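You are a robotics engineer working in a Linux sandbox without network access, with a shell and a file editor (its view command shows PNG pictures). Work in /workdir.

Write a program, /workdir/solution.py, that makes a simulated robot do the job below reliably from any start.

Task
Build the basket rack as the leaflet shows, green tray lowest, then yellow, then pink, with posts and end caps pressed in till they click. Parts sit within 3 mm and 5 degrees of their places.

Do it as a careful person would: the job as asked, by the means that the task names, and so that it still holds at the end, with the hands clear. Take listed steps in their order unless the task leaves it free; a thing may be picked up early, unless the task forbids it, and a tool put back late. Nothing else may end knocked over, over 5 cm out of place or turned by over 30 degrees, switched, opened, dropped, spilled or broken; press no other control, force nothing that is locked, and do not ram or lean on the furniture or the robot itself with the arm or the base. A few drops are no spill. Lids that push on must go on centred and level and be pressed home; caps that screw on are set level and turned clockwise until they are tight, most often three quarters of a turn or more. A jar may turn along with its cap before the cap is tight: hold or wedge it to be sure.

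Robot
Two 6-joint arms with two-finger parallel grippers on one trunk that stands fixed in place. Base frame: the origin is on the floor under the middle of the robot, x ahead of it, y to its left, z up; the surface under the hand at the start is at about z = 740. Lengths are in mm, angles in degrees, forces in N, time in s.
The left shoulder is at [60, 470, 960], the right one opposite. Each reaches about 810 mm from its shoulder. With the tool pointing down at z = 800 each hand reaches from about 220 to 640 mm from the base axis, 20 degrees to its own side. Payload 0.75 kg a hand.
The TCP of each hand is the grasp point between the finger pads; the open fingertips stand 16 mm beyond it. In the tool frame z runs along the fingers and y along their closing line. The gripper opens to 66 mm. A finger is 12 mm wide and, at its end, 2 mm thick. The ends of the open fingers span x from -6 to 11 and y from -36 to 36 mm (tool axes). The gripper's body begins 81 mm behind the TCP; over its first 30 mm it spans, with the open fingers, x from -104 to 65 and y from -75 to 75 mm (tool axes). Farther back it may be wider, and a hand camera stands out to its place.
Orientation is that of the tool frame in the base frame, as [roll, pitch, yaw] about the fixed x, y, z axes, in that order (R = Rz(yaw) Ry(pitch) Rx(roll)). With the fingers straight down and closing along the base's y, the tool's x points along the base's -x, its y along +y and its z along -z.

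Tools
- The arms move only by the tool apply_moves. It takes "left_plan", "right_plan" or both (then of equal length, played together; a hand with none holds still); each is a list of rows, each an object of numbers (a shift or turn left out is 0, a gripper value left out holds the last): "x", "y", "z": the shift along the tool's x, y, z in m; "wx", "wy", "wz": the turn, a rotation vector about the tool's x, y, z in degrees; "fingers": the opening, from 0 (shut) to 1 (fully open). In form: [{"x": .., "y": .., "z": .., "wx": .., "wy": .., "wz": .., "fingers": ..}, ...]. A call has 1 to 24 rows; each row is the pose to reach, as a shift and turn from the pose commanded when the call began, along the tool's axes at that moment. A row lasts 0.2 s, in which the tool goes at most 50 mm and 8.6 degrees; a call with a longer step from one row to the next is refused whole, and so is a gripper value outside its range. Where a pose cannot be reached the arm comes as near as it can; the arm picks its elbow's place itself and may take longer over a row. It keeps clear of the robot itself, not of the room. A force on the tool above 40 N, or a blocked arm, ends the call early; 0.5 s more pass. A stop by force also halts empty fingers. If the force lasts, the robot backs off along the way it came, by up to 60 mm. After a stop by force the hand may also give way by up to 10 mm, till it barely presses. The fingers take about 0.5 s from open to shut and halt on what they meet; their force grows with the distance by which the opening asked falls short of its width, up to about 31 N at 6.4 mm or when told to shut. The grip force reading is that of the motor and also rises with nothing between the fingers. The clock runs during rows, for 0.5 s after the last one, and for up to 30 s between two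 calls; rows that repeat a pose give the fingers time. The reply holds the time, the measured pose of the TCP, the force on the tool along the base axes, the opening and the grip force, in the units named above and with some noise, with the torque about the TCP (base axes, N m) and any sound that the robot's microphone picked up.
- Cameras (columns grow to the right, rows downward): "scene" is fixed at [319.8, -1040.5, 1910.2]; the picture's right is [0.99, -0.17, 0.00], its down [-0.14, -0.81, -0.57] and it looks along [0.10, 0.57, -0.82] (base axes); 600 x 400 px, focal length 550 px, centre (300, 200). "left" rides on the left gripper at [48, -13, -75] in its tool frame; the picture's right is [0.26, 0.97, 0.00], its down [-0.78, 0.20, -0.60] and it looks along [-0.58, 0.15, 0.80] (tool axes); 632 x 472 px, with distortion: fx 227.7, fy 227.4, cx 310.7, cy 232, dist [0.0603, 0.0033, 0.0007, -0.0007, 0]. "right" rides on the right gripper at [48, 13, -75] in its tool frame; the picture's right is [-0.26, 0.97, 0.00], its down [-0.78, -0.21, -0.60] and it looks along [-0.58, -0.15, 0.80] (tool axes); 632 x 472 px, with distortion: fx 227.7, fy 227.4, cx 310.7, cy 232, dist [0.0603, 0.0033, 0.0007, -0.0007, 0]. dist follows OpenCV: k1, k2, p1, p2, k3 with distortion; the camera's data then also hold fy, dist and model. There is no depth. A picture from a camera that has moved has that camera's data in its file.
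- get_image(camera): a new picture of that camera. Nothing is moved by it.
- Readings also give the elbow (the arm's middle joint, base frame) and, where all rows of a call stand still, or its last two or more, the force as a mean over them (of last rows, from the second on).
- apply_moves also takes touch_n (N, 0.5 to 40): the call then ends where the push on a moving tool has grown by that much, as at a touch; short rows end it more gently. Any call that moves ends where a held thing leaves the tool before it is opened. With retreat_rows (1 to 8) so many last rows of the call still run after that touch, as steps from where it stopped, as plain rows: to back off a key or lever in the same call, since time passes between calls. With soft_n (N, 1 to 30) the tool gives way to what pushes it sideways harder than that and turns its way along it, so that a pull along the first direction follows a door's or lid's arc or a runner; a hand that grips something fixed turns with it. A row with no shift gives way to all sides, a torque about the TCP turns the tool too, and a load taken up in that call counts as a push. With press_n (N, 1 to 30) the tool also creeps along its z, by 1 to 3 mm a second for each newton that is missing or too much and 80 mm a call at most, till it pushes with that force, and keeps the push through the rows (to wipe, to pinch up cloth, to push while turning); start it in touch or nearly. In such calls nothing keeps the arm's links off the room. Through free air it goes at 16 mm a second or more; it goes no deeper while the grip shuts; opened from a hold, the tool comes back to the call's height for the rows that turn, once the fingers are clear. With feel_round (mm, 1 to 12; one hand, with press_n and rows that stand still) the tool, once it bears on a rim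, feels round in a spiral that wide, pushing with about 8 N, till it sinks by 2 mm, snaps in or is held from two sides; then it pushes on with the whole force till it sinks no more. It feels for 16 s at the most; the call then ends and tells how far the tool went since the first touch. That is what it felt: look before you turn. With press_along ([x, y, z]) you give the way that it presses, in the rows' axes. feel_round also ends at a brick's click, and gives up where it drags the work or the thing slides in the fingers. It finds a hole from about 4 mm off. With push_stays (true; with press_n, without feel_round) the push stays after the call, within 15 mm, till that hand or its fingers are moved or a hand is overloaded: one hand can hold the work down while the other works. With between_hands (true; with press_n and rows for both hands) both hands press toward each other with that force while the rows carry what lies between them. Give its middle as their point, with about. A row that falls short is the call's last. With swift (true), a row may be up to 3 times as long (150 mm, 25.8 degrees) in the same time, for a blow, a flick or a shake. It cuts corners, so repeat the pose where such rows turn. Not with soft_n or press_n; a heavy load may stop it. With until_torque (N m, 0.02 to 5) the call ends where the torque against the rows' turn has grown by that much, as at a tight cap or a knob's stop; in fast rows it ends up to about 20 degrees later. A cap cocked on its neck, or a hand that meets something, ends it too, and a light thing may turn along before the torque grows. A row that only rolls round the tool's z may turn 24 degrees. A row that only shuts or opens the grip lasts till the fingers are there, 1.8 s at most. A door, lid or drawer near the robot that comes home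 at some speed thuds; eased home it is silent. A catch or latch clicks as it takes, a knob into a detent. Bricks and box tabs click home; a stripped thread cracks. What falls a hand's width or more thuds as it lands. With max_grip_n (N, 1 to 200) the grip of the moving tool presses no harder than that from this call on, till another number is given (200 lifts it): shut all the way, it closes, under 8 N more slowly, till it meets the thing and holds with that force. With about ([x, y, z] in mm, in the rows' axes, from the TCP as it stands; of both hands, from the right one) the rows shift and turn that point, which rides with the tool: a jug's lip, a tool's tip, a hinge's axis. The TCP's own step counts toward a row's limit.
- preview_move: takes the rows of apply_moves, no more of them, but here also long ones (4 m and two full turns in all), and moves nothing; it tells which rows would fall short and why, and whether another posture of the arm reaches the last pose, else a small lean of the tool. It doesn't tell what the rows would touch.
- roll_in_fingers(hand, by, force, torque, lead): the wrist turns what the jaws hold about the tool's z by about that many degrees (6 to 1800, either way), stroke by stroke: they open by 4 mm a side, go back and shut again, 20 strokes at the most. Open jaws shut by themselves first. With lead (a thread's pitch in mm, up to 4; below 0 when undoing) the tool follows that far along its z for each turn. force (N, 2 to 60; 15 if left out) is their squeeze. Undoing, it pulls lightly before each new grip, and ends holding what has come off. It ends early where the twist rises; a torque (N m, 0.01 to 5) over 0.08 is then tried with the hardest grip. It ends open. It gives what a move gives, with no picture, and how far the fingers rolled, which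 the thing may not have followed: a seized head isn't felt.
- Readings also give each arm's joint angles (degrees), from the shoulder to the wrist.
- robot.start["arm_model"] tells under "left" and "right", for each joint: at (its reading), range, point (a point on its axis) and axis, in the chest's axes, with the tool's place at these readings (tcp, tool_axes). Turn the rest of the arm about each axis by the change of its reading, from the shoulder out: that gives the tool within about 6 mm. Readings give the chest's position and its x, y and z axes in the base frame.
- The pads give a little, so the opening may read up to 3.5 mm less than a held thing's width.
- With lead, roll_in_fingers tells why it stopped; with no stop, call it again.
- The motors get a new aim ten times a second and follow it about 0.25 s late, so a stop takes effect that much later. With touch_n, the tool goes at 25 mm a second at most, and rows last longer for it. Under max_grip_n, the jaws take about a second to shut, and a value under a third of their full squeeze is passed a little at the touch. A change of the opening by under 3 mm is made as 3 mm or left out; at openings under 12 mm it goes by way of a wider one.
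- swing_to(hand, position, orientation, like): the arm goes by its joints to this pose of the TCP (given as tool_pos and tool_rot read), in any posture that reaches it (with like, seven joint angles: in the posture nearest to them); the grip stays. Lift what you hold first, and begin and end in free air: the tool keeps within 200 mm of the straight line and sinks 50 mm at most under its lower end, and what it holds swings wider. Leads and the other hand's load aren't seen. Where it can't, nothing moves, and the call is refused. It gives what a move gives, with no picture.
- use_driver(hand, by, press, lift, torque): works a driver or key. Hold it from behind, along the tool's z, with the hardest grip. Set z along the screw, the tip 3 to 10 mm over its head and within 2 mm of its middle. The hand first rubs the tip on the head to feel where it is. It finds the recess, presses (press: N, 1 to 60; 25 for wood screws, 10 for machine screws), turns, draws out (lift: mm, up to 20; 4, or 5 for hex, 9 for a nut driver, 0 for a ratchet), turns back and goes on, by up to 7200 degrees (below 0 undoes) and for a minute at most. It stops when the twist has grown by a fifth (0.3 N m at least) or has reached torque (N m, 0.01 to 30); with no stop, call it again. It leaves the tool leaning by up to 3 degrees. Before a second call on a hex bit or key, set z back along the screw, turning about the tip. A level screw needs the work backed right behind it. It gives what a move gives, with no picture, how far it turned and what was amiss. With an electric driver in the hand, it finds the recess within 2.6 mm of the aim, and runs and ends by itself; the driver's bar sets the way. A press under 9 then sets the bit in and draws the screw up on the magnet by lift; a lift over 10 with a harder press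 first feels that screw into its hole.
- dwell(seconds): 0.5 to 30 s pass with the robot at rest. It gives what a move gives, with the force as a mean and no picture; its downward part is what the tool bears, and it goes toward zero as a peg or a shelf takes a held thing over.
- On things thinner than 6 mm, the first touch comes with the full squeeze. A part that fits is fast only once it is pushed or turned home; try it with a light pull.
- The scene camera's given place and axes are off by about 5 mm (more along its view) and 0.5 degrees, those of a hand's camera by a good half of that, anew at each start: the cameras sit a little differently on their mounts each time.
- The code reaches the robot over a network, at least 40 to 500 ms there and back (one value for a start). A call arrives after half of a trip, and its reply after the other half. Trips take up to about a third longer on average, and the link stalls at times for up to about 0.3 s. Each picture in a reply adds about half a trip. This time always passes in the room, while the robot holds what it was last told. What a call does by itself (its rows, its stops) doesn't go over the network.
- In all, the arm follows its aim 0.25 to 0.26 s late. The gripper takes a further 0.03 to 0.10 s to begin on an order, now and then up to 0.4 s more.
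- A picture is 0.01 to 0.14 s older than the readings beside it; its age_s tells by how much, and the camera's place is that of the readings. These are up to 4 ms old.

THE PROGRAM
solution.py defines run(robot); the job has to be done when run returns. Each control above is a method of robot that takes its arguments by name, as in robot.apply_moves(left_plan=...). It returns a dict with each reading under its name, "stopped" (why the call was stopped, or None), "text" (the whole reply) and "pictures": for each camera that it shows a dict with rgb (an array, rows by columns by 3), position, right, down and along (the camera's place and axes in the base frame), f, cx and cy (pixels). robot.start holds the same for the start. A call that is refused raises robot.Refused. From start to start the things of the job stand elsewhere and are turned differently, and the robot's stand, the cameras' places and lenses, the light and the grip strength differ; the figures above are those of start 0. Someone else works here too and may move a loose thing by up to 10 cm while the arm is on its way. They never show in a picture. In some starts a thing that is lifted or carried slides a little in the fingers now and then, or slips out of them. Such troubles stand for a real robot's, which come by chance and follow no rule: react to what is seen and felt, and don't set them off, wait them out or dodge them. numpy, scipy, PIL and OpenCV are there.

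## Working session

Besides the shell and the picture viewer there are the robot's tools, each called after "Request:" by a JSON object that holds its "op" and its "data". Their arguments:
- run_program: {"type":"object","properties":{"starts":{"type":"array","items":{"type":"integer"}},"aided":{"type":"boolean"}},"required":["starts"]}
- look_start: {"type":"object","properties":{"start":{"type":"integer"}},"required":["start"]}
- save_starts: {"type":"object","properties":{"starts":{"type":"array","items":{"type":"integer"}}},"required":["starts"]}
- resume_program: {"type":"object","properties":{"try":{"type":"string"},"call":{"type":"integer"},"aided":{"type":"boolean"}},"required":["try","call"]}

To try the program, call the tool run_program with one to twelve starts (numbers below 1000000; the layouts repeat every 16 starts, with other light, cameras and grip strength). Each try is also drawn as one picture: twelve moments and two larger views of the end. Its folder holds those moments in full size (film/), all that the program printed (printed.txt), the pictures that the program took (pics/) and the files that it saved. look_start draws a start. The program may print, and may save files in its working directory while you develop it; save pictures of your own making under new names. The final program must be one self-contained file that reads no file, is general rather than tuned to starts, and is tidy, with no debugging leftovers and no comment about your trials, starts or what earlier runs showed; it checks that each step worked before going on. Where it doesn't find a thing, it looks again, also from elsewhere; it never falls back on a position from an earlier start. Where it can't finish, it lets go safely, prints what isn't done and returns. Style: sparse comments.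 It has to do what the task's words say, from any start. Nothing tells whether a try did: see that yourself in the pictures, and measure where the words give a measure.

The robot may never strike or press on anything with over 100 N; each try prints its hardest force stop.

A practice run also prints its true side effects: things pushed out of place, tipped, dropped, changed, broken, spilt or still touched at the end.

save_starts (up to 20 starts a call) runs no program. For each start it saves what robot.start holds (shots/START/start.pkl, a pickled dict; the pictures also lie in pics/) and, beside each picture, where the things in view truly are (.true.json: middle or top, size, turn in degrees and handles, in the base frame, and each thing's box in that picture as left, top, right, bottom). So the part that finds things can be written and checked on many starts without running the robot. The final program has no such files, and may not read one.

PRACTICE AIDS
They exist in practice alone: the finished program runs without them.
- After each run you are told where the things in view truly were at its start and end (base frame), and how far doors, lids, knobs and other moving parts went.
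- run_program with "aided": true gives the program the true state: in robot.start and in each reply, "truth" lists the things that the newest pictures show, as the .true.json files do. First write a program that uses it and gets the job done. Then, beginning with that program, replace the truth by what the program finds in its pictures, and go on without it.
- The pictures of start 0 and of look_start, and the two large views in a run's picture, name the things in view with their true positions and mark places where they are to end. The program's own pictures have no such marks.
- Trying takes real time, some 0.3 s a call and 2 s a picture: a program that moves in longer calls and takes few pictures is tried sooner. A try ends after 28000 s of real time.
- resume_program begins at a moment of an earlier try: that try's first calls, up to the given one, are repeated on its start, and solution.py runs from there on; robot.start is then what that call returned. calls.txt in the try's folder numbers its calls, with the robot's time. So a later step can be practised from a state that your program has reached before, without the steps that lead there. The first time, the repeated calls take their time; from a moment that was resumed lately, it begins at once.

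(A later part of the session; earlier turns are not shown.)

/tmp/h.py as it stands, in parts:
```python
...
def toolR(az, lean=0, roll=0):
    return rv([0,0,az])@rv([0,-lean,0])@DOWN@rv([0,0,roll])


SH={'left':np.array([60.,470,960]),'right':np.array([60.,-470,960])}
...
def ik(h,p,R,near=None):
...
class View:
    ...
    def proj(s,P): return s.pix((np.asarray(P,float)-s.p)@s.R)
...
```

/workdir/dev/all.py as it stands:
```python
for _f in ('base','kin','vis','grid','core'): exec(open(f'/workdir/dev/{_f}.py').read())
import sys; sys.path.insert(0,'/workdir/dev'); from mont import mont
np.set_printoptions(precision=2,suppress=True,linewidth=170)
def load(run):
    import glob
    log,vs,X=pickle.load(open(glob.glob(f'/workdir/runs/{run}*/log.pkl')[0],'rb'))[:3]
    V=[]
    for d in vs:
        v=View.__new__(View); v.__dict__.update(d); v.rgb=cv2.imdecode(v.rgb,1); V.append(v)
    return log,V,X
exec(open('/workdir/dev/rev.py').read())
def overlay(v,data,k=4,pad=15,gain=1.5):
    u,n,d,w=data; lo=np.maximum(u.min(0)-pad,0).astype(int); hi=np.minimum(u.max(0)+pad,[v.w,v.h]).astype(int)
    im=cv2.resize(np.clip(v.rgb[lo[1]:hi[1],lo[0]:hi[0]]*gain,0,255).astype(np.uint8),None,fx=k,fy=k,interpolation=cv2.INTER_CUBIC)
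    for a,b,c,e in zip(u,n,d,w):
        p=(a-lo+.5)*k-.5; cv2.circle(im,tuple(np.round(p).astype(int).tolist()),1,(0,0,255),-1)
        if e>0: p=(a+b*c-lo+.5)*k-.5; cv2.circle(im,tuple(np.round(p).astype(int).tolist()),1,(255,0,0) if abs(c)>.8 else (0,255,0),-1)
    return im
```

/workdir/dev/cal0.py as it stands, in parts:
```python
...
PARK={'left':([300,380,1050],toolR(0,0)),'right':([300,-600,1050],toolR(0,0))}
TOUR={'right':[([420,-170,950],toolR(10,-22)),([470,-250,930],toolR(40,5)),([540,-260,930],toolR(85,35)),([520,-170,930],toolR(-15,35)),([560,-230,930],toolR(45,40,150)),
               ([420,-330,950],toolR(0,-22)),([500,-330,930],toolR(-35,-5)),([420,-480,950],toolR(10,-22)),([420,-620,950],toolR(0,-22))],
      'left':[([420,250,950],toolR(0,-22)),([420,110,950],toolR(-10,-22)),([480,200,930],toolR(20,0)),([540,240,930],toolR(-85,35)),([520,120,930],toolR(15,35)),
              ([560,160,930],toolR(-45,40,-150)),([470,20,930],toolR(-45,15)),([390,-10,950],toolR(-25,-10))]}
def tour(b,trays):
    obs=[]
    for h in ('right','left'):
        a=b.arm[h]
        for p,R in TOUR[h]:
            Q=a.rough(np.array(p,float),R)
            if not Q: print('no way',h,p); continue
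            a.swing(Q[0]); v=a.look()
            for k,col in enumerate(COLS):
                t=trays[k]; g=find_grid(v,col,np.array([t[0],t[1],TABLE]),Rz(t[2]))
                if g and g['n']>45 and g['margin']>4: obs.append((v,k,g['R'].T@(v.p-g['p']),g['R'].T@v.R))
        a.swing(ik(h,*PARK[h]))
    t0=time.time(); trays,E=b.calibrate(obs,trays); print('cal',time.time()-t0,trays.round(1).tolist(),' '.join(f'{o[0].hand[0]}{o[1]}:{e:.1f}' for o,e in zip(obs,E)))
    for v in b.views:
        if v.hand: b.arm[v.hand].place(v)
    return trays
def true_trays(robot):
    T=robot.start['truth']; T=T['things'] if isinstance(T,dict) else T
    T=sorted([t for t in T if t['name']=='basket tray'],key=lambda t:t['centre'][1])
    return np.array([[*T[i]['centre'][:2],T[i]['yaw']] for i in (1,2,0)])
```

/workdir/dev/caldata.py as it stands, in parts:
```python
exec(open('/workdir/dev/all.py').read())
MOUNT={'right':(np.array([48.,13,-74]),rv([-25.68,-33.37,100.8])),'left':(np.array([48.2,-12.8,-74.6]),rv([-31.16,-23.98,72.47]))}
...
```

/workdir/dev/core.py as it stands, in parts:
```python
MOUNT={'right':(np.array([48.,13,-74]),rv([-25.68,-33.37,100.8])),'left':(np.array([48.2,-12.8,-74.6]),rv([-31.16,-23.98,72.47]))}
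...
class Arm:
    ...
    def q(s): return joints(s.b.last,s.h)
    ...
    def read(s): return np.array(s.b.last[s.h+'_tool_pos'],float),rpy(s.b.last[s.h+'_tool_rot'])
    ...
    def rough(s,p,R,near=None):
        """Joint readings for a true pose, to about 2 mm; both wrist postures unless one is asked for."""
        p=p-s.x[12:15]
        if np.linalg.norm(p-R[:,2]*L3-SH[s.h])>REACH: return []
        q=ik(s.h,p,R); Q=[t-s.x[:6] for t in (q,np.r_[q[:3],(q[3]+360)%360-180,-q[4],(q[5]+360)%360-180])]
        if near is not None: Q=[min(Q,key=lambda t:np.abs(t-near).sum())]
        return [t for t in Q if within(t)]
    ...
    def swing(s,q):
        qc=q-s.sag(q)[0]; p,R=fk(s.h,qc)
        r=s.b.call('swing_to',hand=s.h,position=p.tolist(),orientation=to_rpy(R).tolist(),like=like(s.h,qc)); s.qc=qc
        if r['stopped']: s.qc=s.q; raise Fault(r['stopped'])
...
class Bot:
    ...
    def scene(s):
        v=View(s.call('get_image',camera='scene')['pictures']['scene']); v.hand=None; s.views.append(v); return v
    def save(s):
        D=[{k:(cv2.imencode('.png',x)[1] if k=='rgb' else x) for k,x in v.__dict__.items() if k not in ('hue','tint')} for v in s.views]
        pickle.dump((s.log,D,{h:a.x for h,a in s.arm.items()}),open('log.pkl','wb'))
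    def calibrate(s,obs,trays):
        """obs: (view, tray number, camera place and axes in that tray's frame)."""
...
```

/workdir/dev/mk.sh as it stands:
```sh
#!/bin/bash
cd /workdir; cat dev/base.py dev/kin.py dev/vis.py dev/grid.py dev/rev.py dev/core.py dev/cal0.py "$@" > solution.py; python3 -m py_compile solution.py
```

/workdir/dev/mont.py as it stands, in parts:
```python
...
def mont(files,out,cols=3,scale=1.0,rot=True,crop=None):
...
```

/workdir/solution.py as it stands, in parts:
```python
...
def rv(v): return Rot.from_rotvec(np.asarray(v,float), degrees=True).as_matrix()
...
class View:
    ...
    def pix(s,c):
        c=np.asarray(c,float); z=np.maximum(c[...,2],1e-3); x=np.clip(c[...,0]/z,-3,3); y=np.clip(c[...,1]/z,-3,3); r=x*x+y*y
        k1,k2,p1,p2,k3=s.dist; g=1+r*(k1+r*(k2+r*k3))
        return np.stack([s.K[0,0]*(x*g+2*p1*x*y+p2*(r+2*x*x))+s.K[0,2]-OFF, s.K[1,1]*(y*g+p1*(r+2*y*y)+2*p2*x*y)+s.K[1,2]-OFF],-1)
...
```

Request:
{"op": "run_program", "data": {"starts": [0], "aided": true}}

```text
start 0: the program ran to its end; ended at 88 s after 70 calls; force stops 0; side effects: none; picture: runs/011_start0/film.png
truly, at the start (base frame, mm): basket tray middle [572.0, -160.0, 762.0], turned -90.0 degrees; basket tray middle [585.0, 183.0, 762.0], turned -81.0 degrees; basket tray middle [572.0, -475.0, 762.0], turned -90.0 degrees; rack post middle [361.0, 139.0, 751.0], turned -162.0 degrees; rack post middle [412.0, 17.0, 786.0], turned -90.0 degrees; rack post middle [412.0, -38.0, 786.0], turned -90.0 degrees; rack post middle [457.0, -97.0, 751.0], turned 66.0 degrees; rack post middle [433.0, -171.0, 751.0], turned -63.0 degrees; rack post middle [412.0, -283.0, 786.0], turned -90.0 degrees; rack post middle [412.0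, -338.0, 786.0], turned -90.0 degrees; rack post middle [406.0, -545.0, 751.0], turned -138.0 degrees; end cap middle [406.0, 231.0, 750.0], turned -120.0 degrees; end cap middle [446.0, 160.0, 750.0], turned 107.0 degrees; end cap middle [393.0, -447.0, 750.0], turned -100.0 degrees; end cap middle [342.0, -630.0, 750.0], turned 91.0 degrees
truly, at the end (base frame, mm): basket tray middle [572.0, -160.0, 762.0], turned -90.0 degrees; basket tray middle [585.0, 183.0, 762.0], turned -81.0 degrees; basket tray middle [572.0, -475.0, 762.0], turned -90.0 degrees; rack post middle [361.0, 139.0, 751.0], turned -162.0 degrees; rack post middle [412.0, 17.0, 786.0], turned -90.0 degrees; rack post middle [412.0, -38.0, 786.0], turned -90.0 degrees; rack post middle [457.0, -97.0, 751.0], turned 66.0 degrees; rack post middle [433.0, -171.0, 751.0], turned -63.0 degrees; rack post middle [412.0, -283.0, 786.0], turned -90.0 degrees; rack post middle [412.0, -338.0, 786.0], turned -90.0 degrees; rack post middle [406.0, -545.0, 751.0], turned -138.0 degrees; end cap middle [406.0, 231.0, 750.0], turned -120.0 degrees; end cap middle [446.0, 160.0, 750.0], turned 107.0 degrees; end cap middle [393.0, -447.0, 750.0], turned -100.0 degrees; end cap middle [342.0, -630.0, 750.0], turned 91.0 degrees
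no way left [420, 110, 950]
no way left [390, -10, 950]
cal 0.4501502513885498 [[575.2, -159.9, -89.9], [588.9, 183.5, -81.2], [575.3, -475.4, -89.9]] r0:0.4 r0:0.3 r2:0.5 r0:0.9 r0:0.5 r2:0.4 r0:0.3 r2:0.4 r0:0.6 r2:0.1 r0:0.9 r2:0.6 r2:0.2 l1:0.5 l1:0.4 l1:0.2 l0:0.3 l1:0.4
[ 0.4  0.3  0.1 -1.4 -0.4  1.8  0.7 -3.3  3.5  0.3 -0.1  0.1  0.6  0.4  1.8 -0.2 -0.3  0.4  0.9  0.   0. ] [-0.7 -0.4  0.4  2.1 -1.5  1.5 -1.6  0.9  5.4  0.1 -0.3  0.  -0.6 -0.4 -0.6  0.2  0.   0.6  0.  -0.  -0. ]
```

```bash
cd /workdir; python3 - <<'E'
exec(open('/workdir/dev/all.py').read())
log,V,X=load('011')
T=[v for v in V if v.hand][:15]
mont([v.rgb for v in T],'v/a.png',5,.6)
G=V[-16:]
ims=[]
for i in range(8):
    v,w=G[2*i],G[2*i+1]; p,R=w.tool
    # project the left view on the tool plane that faces it
    d=R.T@(v.p-p); az=np.arctan2(d[1],d[0]); ax=np.array([1.,0,0]) if abs(d[1])>abs(d[0]) else np.array([0,1.,0])
    A,B=np.meshgrid(np.arange(-120,120,.5),np.arange(-200,40,.5)); P=p+(A[...,None]*ax+B[...,None]*np.array([0,0,1.]))@R.T
    u=v.proj(P).astype(np.float32); im=cv2.remap(v.rgb,u[...,0],u[...,1],cv2.INTER_CUBIC); im=(255*(im/255.)**.55).astype(np.uint8)
    for t in range(-120,120,20):
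        for z in range(-200,40,20): cv2.circle(im,((t+120)*2,(z+200)*2),2 if (t or z) else 4,(255,0,0),-1)
    cv2.putText(im,f'{"xy"[int(ax[1])]} cam{d.round()}',(5,15),0,.5,(255,255,0)); ims.append(im)
mont(ims,'v/b.png',4,1,rot=False)
E
```

```text
(no output)
```

View /workdir/v/a.png

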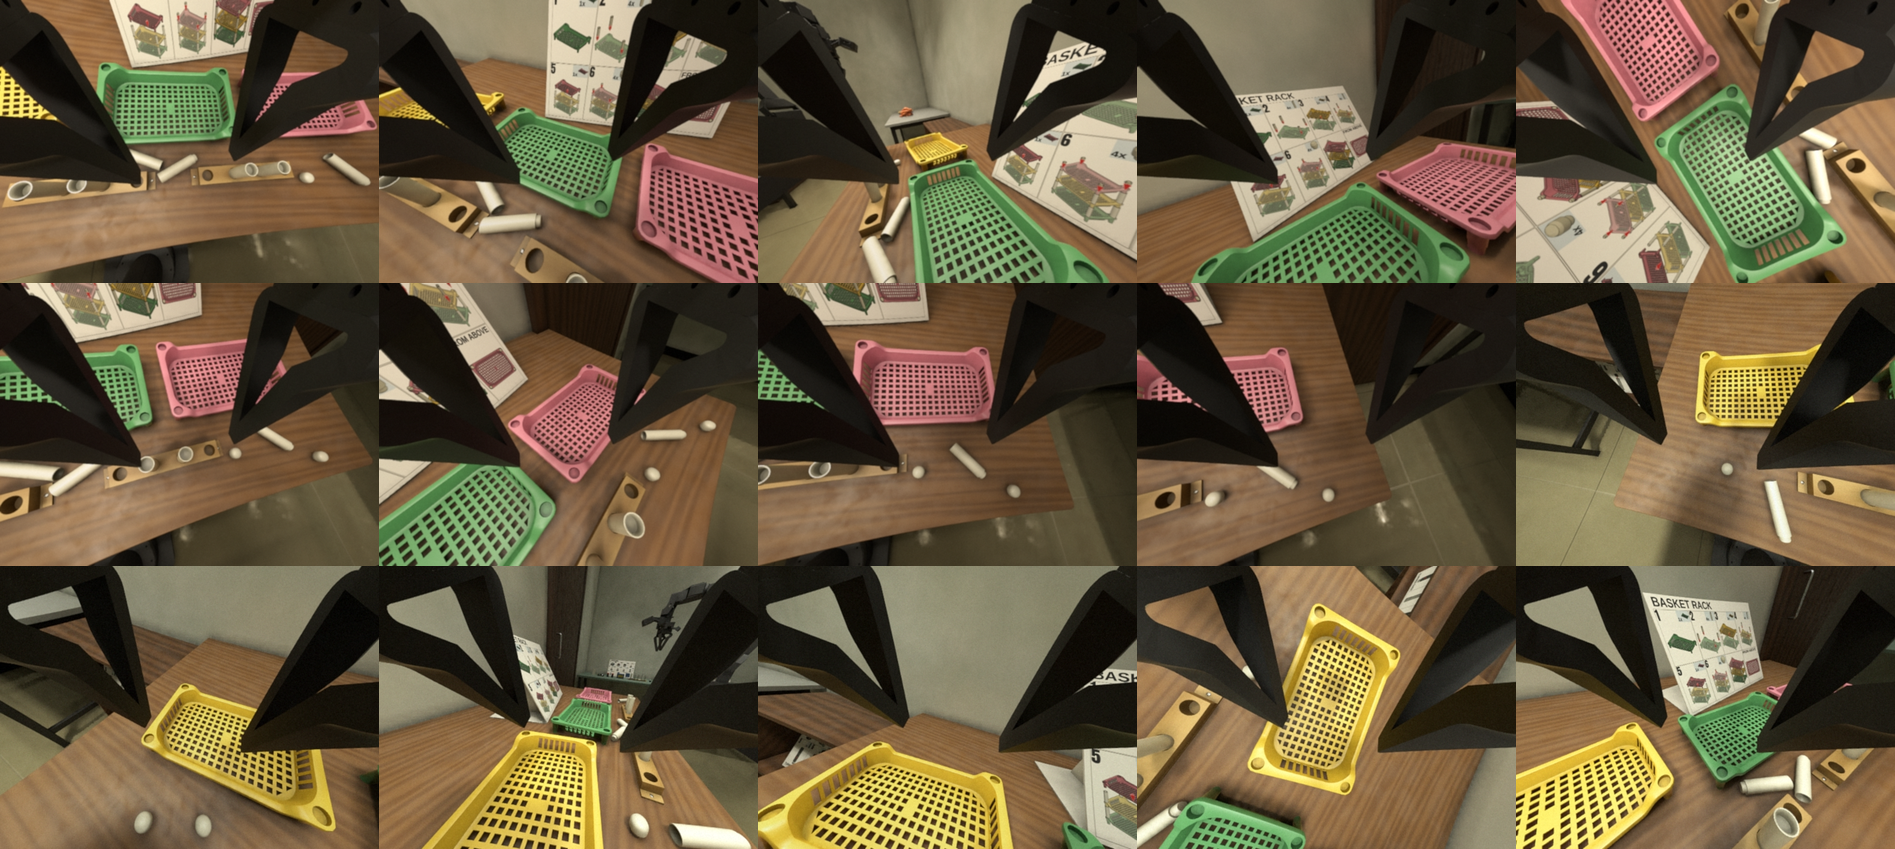

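View /workdir/v/b.png

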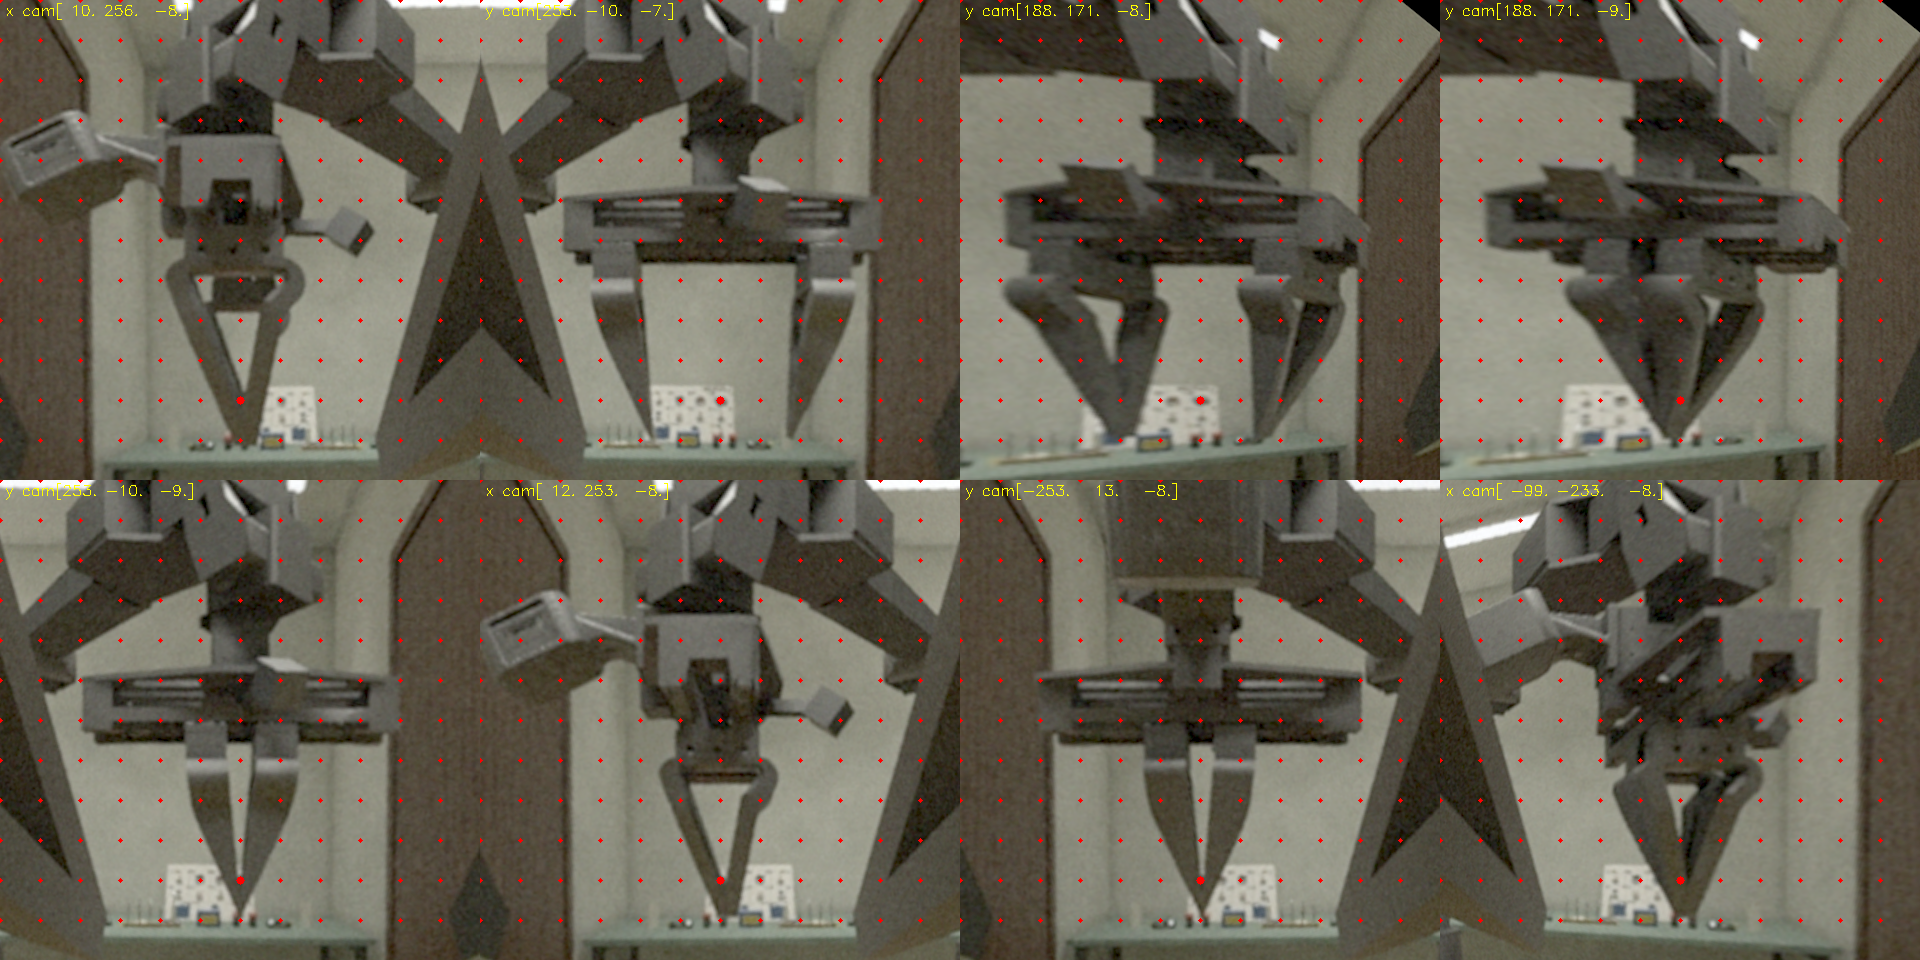

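```bash
cd /workdir
python3 - <<'E'
exec(open('/workdir/dev/all.py').read())
log,V,X=load('011')
ims=[]
for h in ('right','left'):
    T=[v for v in V[:17] if v.hand==h]
    S=np.sort([v.rgb.astype(np.float32).mean(2) for v in T],0); m=S[-3:].mean(0)
    CP,CR=MOUNT[h]; pc,Rc=CP+X[h][6:9],rv(X[h][9:12])@CR; v=T[0]
    for sy in (-1,1):
        u=v.pix((np.array([7.5,33*sy,16])-pc)@Rc); c=np.round(u).astype(int); k=8
        im=cv2.resize(m[c[1]-30:c[1]+30,c[0]-30:c[0]+30],None,fx=k,fy=k,interpolation=cv2.INTER_CUBIC); im=np.dstack([np.clip(255*(np.maximum(im,0)/200)**.7,0,255)]*3).astype(np.uint8)
        for P,col in (([7.5,33*sy,16],(255,0,0)),([-1.5,33*sy,16],(0,255,0)),([7.5,35*sy,16],(0,0,255)),([11,34*sy,0],(255,255,0)),([-6.5,34*sy,0],(0,255,255))):
            w=(v.pix((np.array(P)-pc)@Rc)-c+30.5)*k; cv2.circle(im,(int(w[0]),int(w[1])),3,col,-1)
        ims.append(im)
mont(ims,'v/a.png',4,1)
E
```

```text
(no output)
```

View /workdir/v/a.png

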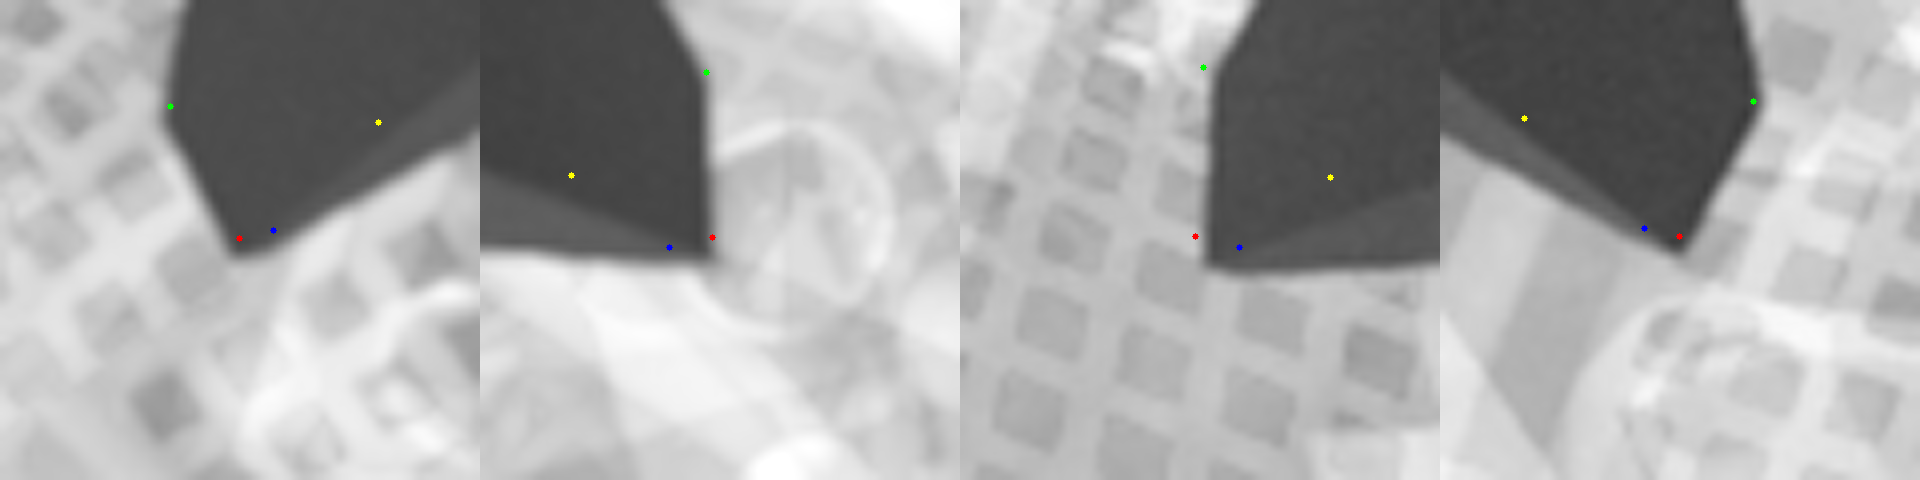

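```bash
cd /workdir; python3 - <<'E'
s=open('dev/cal0.py').read()
i=s.index("TOUR=");j=s.index("def tour")
s=s[:i]+'''TOUR={'right':[([420,-620,950],toolR(0,-22)),([420,-470,950],toolR(10,-22)),([500,-400,930],toolR(-25,-8)),([410,-310,940],toolR(0,-22)),([390,-170,930],toolR(20,-18)),
               ([490,-230,930],toolR(45,0)),([530,-170,930],toolR(5,28)),([540,-270,930],toolR(85,30)),([560,-200,930],toolR(45,40,150)),([530,-40,930],toolR(50,40,150)),([480,0,930],toolR(55,20))],
      'left':[([410,260,950],toolR(0,-22)),([380,120,930],toolR(-15,-18)),([490,190,930],toolR(15,-3)),([540,250,930],toolR(-85,30)),([490,30,930],toolR(-45,15)),
              ([560,160,930],toolR(-45,40,-150)),([470,-60,920],toolR(-55,38,-150)),([420,-20,920],toolR(-30,5))]}
'''+s[j:]
open('dev/cal0.py','w').write(s)
exec(open('/workdir/dev/all.py').read()); exec(s)
a=Arm.__new__(Arm); a.x=np.zeros(21)
for h in TOUR:
    a.h=h
    for p,R in TOUR[h]: print(h,p,round(np.linalg.norm(np.array(p)-200*R[:,2]-SH[h])),[q.round().tolist() for q in a.rough(np.array(p,float),R)][:1])
E
cat > dev/e11.py <<'E'
def run(robot):
    np.set_printoptions(precision=1,suppress=True,linewidth=170)
    b=Bot(robot); a=b.arm['right']; l=b.arm['left']
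    try:
        for h in ('left','right'): b.arm[h].swing(ik(h,*PARK[h]))
        b.scene(); trays=tour(b,true_trays(robot)); b.scene()
    finally: b.save()
E
dev/mk.sh dev/e11.py
```

```text
right [420, -620, 950] 492 [[-19.0, 23.0, 83.0, -7.0, 96.0, -18.0]]
right [420, -470, 950] 468 [[2.0, 18.0, 90.0, -3.0, 94.0, -8.0]]
right [500, -400, 930] 498 [[7.0, 25.0, 81.0, 4.0, 81.0, 31.0]]
right [410, -310, 940] 483 [[21.0, 22.0, 86.0, 8.0, 93.0, 20.0]]
right [390, -170, 930] 529 [[40.0, 32.0, 70.0, 6.0, 95.0, 19.0]]
right [490, -230, 930] 521 [[29.0, 29.0, 73.0, 0.0, 78.0, -16.0]]
right [530, -170, 930] 498 [[38.0, 27.0, 81.0, -19.0, 50.0, 43.0]]
right [540, -270, 930] 503 [[12.0, 29.0, 79.0, 32.0, 66.0, -84.0]]
right [560, -200, 930] 463 [[24.0, 24.0, 92.0, 28.0, 30.0, 108.0]]
right [530, -40, 930] 525 [[41.0, 35.0, 71.0, 11.0, 34.0, 134.0]]
right [480, 0, 930] 584 [[47.0, 48.0, 42.0, 3.0, 70.0, -8.0]]
left [410, 260, 950] 505 [[-26.0, 25.0, 78.0, -10.0, 96.0, -26.0]]
left [380, 120, 930] 551 [[-44.0, 37.0, 60.0, -9.0, 98.0, -29.0]]
left [490, 190, 930] 547 [[-32.0, 35.0, 62.0, -2.0, 84.0, -47.0]]
left [540, 250, 930] 507 [[-14.0, 29.0, 78.0, -31.0, 66.0, 82.0]]
left [490, 30, 930] 587 [[-46.0, 48.0, 40.0, 0.0, 76.0, -1.0]]
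left [560, 160, 930] 480 [[-28.0, 27.0, 86.0, -22.0, 30.0, -118.0]]
left [470, -60, 920] 560 [[-52.0, 44.0, 56.0, -3.0, 41.0, -145.0]]
left [420, -20, 920] 613 []
```

```bash
cd /workdir; ls; ls dev; cat dev/mk.sh; cat dev/base.py dev/kin.py dev/vis.py
```

```text
__pycache__
dev
pics
runs
shots
solution.py
start0
v
all.py
base.py
cal0.py
caldata.py
core.py
core_old.py
e1.py
e10.py
e11.py
e2.py
e3.py
e4.py
e5.py
e6.py
e7.py
e8.py
e9.py
grid.py
kin.py
lib0.py
mk.sh
mont.py
rev.py
vis.py
#!/bin/bash
cd /workdir; cat dev/base.py dev/kin.py dev/vis.py dev/grid.py dev/rev.py dev/core.py dev/cal0.py "$@" > solution.py; python3 -m py_compile solution.py
import numpy as np, cv2, pickle, time
from scipy.spatial.transform import Rotation as Rot

def rpy(a): return Rot.from_euler('xyz', a, degrees=True).as_matrix()
def to_rpy(R): return Rot.from_matrix(R).as_euler('xyz', degrees=True)
def rv(v): return Rot.from_rotvec(np.asarray(v,float), degrees=True).as_matrix()
def to_rv(R): return Rot.from_matrix(R).as_rotvec(degrees=True)
def unit(v): v=np.asarray(v,float); return v/np.linalg.norm(v)
DOWN=np.diag([-1.,1,-1])
def toolR(az, lean=0, roll=0):
    return rv([0,0,az])@rv([0,-lean,0])@DOWN@rv([0,0,roll])


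SH={'left':np.array([60.,470,960]),'right':np.array([60.,-470,960])}
SG={'left':np.array([-1.,1,1,-1,1,-1]),'right':np.ones(6)}
L1,A1,L2,L3=np.hypot(300,60),np.degrees(np.arctan2(60,300)),300.,200.
LO=np.array([-175,-104,2,-175,-105,-175.]); HI=np.array([175,70,178,175,126,175.])
def Rz(a):
    c,s=np.cos(np.radians(a)),np.sin(np.radians(a)); return np.array([[c,-s,0],[s,c,0],[0,0,1]])
def Ry(a):
    c,s=np.cos(np.radians(a)),np.sin(np.radians(a)); return np.array([[c,0,s],[0,1,0],[-s,0,c]])
def joints(r,h):
    q=np.array(r[h+'_joint angles'],float)[[0,1,3,4,5,6]]; return q*SG[h]
def fk(h,q):
    A=Rz(q[0]); e=SH[h]+A@Ry(q[1]+A1)[:,2]*L1; B=A@Ry(q[1]+q[2]); w=e+B[:,2]*L2
    R=B@Rz(q[3])@Ry(q[4])@Rz(q[5]); return w+R[:,2]*L3,R
def ik(h,p,R,near=None):
    w=np.asarray(p,float)-R[:,2]*L3-SH[h]; d=np.linalg.norm(w)
    if d>L1+L2-1e-6: return None
    a=np.degrees(np.arctan2(w[1],w[0])); th=np.degrees(np.arctan2(np.hypot(w[0],w[1]),w[2]))
    al=np.degrees(np.arccos((L1**2+d*d-L2**2)/(2*L1*d))); be=np.degrees(np.arccos((L2**2+d*d-L1**2)/(2*L2*d)))
    s=th-al-A1; e=th+be-s
    M=(Rz(a)@Ry(s+e)).T@R
    p5=np.degrees(np.arccos(np.clip(M[2,2],-1,1))); r4=np.degrees(np.arctan2(M[1,2],M[0,2])); r6=np.degrees(np.arctan2(M[2,1],-M[2,0]))
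    wrap=lambda x:(x+180)%360-180
    S=[np.array([a,s,e,r4,p5,r6]),np.array([a,s,e,wrap(r4+180),-p5,wrap(r6+180)])]
    if near is None: return S[0]
    return min(S,key=lambda q:np.abs(q-near).sum())
def like(h,q):
    q=q*SG[h]; return [float(x) for x in [q[0],q[1],0,q[2],q[3],q[4],q[5]]]
CAMP={'left':np.array([48.,-13,-75]),'right':np.array([48.,13,-75])}
def cam_of(p): return np.array(p['position'],float),np.column_stack([p['right'],p['down'],p['along']])
def jac(h,q):
    A=Rz(q[0]); e=SH[h]+A@Ry(q[1]+A1)[:,2]*L1; B=A@Ry(q[1]+q[2]); w=e+B[:,2]*L2; C=B@Rz(q[3]); R=C@Ry(q[4])@Rz(q[5]); p=w+R[:,2]*L3
    ax=np.array([[0,0,1.],A[:,1],A[:,1],B[:,2],C[:,1],R[:,2]]); o=np.array([SH[h],SH[h],e,w,w,w])
    return np.vstack([np.cross(ax,p-o).T/1000,ax.T])

class View:
    def __init__(s,pic):
        s.rgb=np.asarray(pic['rgb']); s.h,s.w=s.rgb.shape[:2]
        s.K=np.array([[pic['f'],0,pic['cx']],[0,pic.get('fy',pic['f']),pic['cy']],[0,0,1.]])
        s.dist=np.array(pic.get('dist',np.zeros(5)),float)
        s.p,R=cam_of(pic); u,_,v=np.linalg.svd(R); s.R=u@v
    def rays(s,px):
        n=cv2.undistortPointsIter(np.asarray(px,float).reshape(-1,1,2)+OFF,s.K,s.dist,None,None,(3,30,1e-9)).reshape(-1,2)
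        return np.column_stack([n,np.ones(len(n))])
    def pix(s,c):
        c=np.asarray(c,float); z=np.maximum(c[...,2],1e-3); x=np.clip(c[...,0]/z,-3,3); y=np.clip(c[...,1]/z,-3,3); r=x*x+y*y
        k1,k2,p1,p2,k3=s.dist; g=1+r*(k1+r*(k2+r*k3))
        return np.stack([s.K[0,0]*(x*g+2*p1*x*y+p2*(r+2*x*x))+s.K[0,2]-OFF, s.K[1,1]*(y*g+p1*(r+2*y*y)+2*p2*x*y)+s.K[1,2]-OFF],-1)
    def proj(s,P): return s.pix((np.asarray(P,float)-s.p)@s.R)
    def onplane(s,px,z):
        d=s.rays(px)@s.R.T; return s.p+d*((z-s.p[2])/d[:,2])[:,None]
OFF=0.5
def rect(v,x0,x1,y0,y1,z,k=4,pose=None):
    X,Y=np.meshgrid(np.arange(x0,x1,1/k),np.arange(y1,y0,-1/k)); P=np.stack([X,Y,0*X+z],-1)
    u=(v.proj(P) if pose is None else v.pix(P@pose[1].T+pose[0])).astype(np.float32)
    return cv2.remap(v.rgb,u[...,0],u[...,1],cv2.INTER_CUBIC)
```

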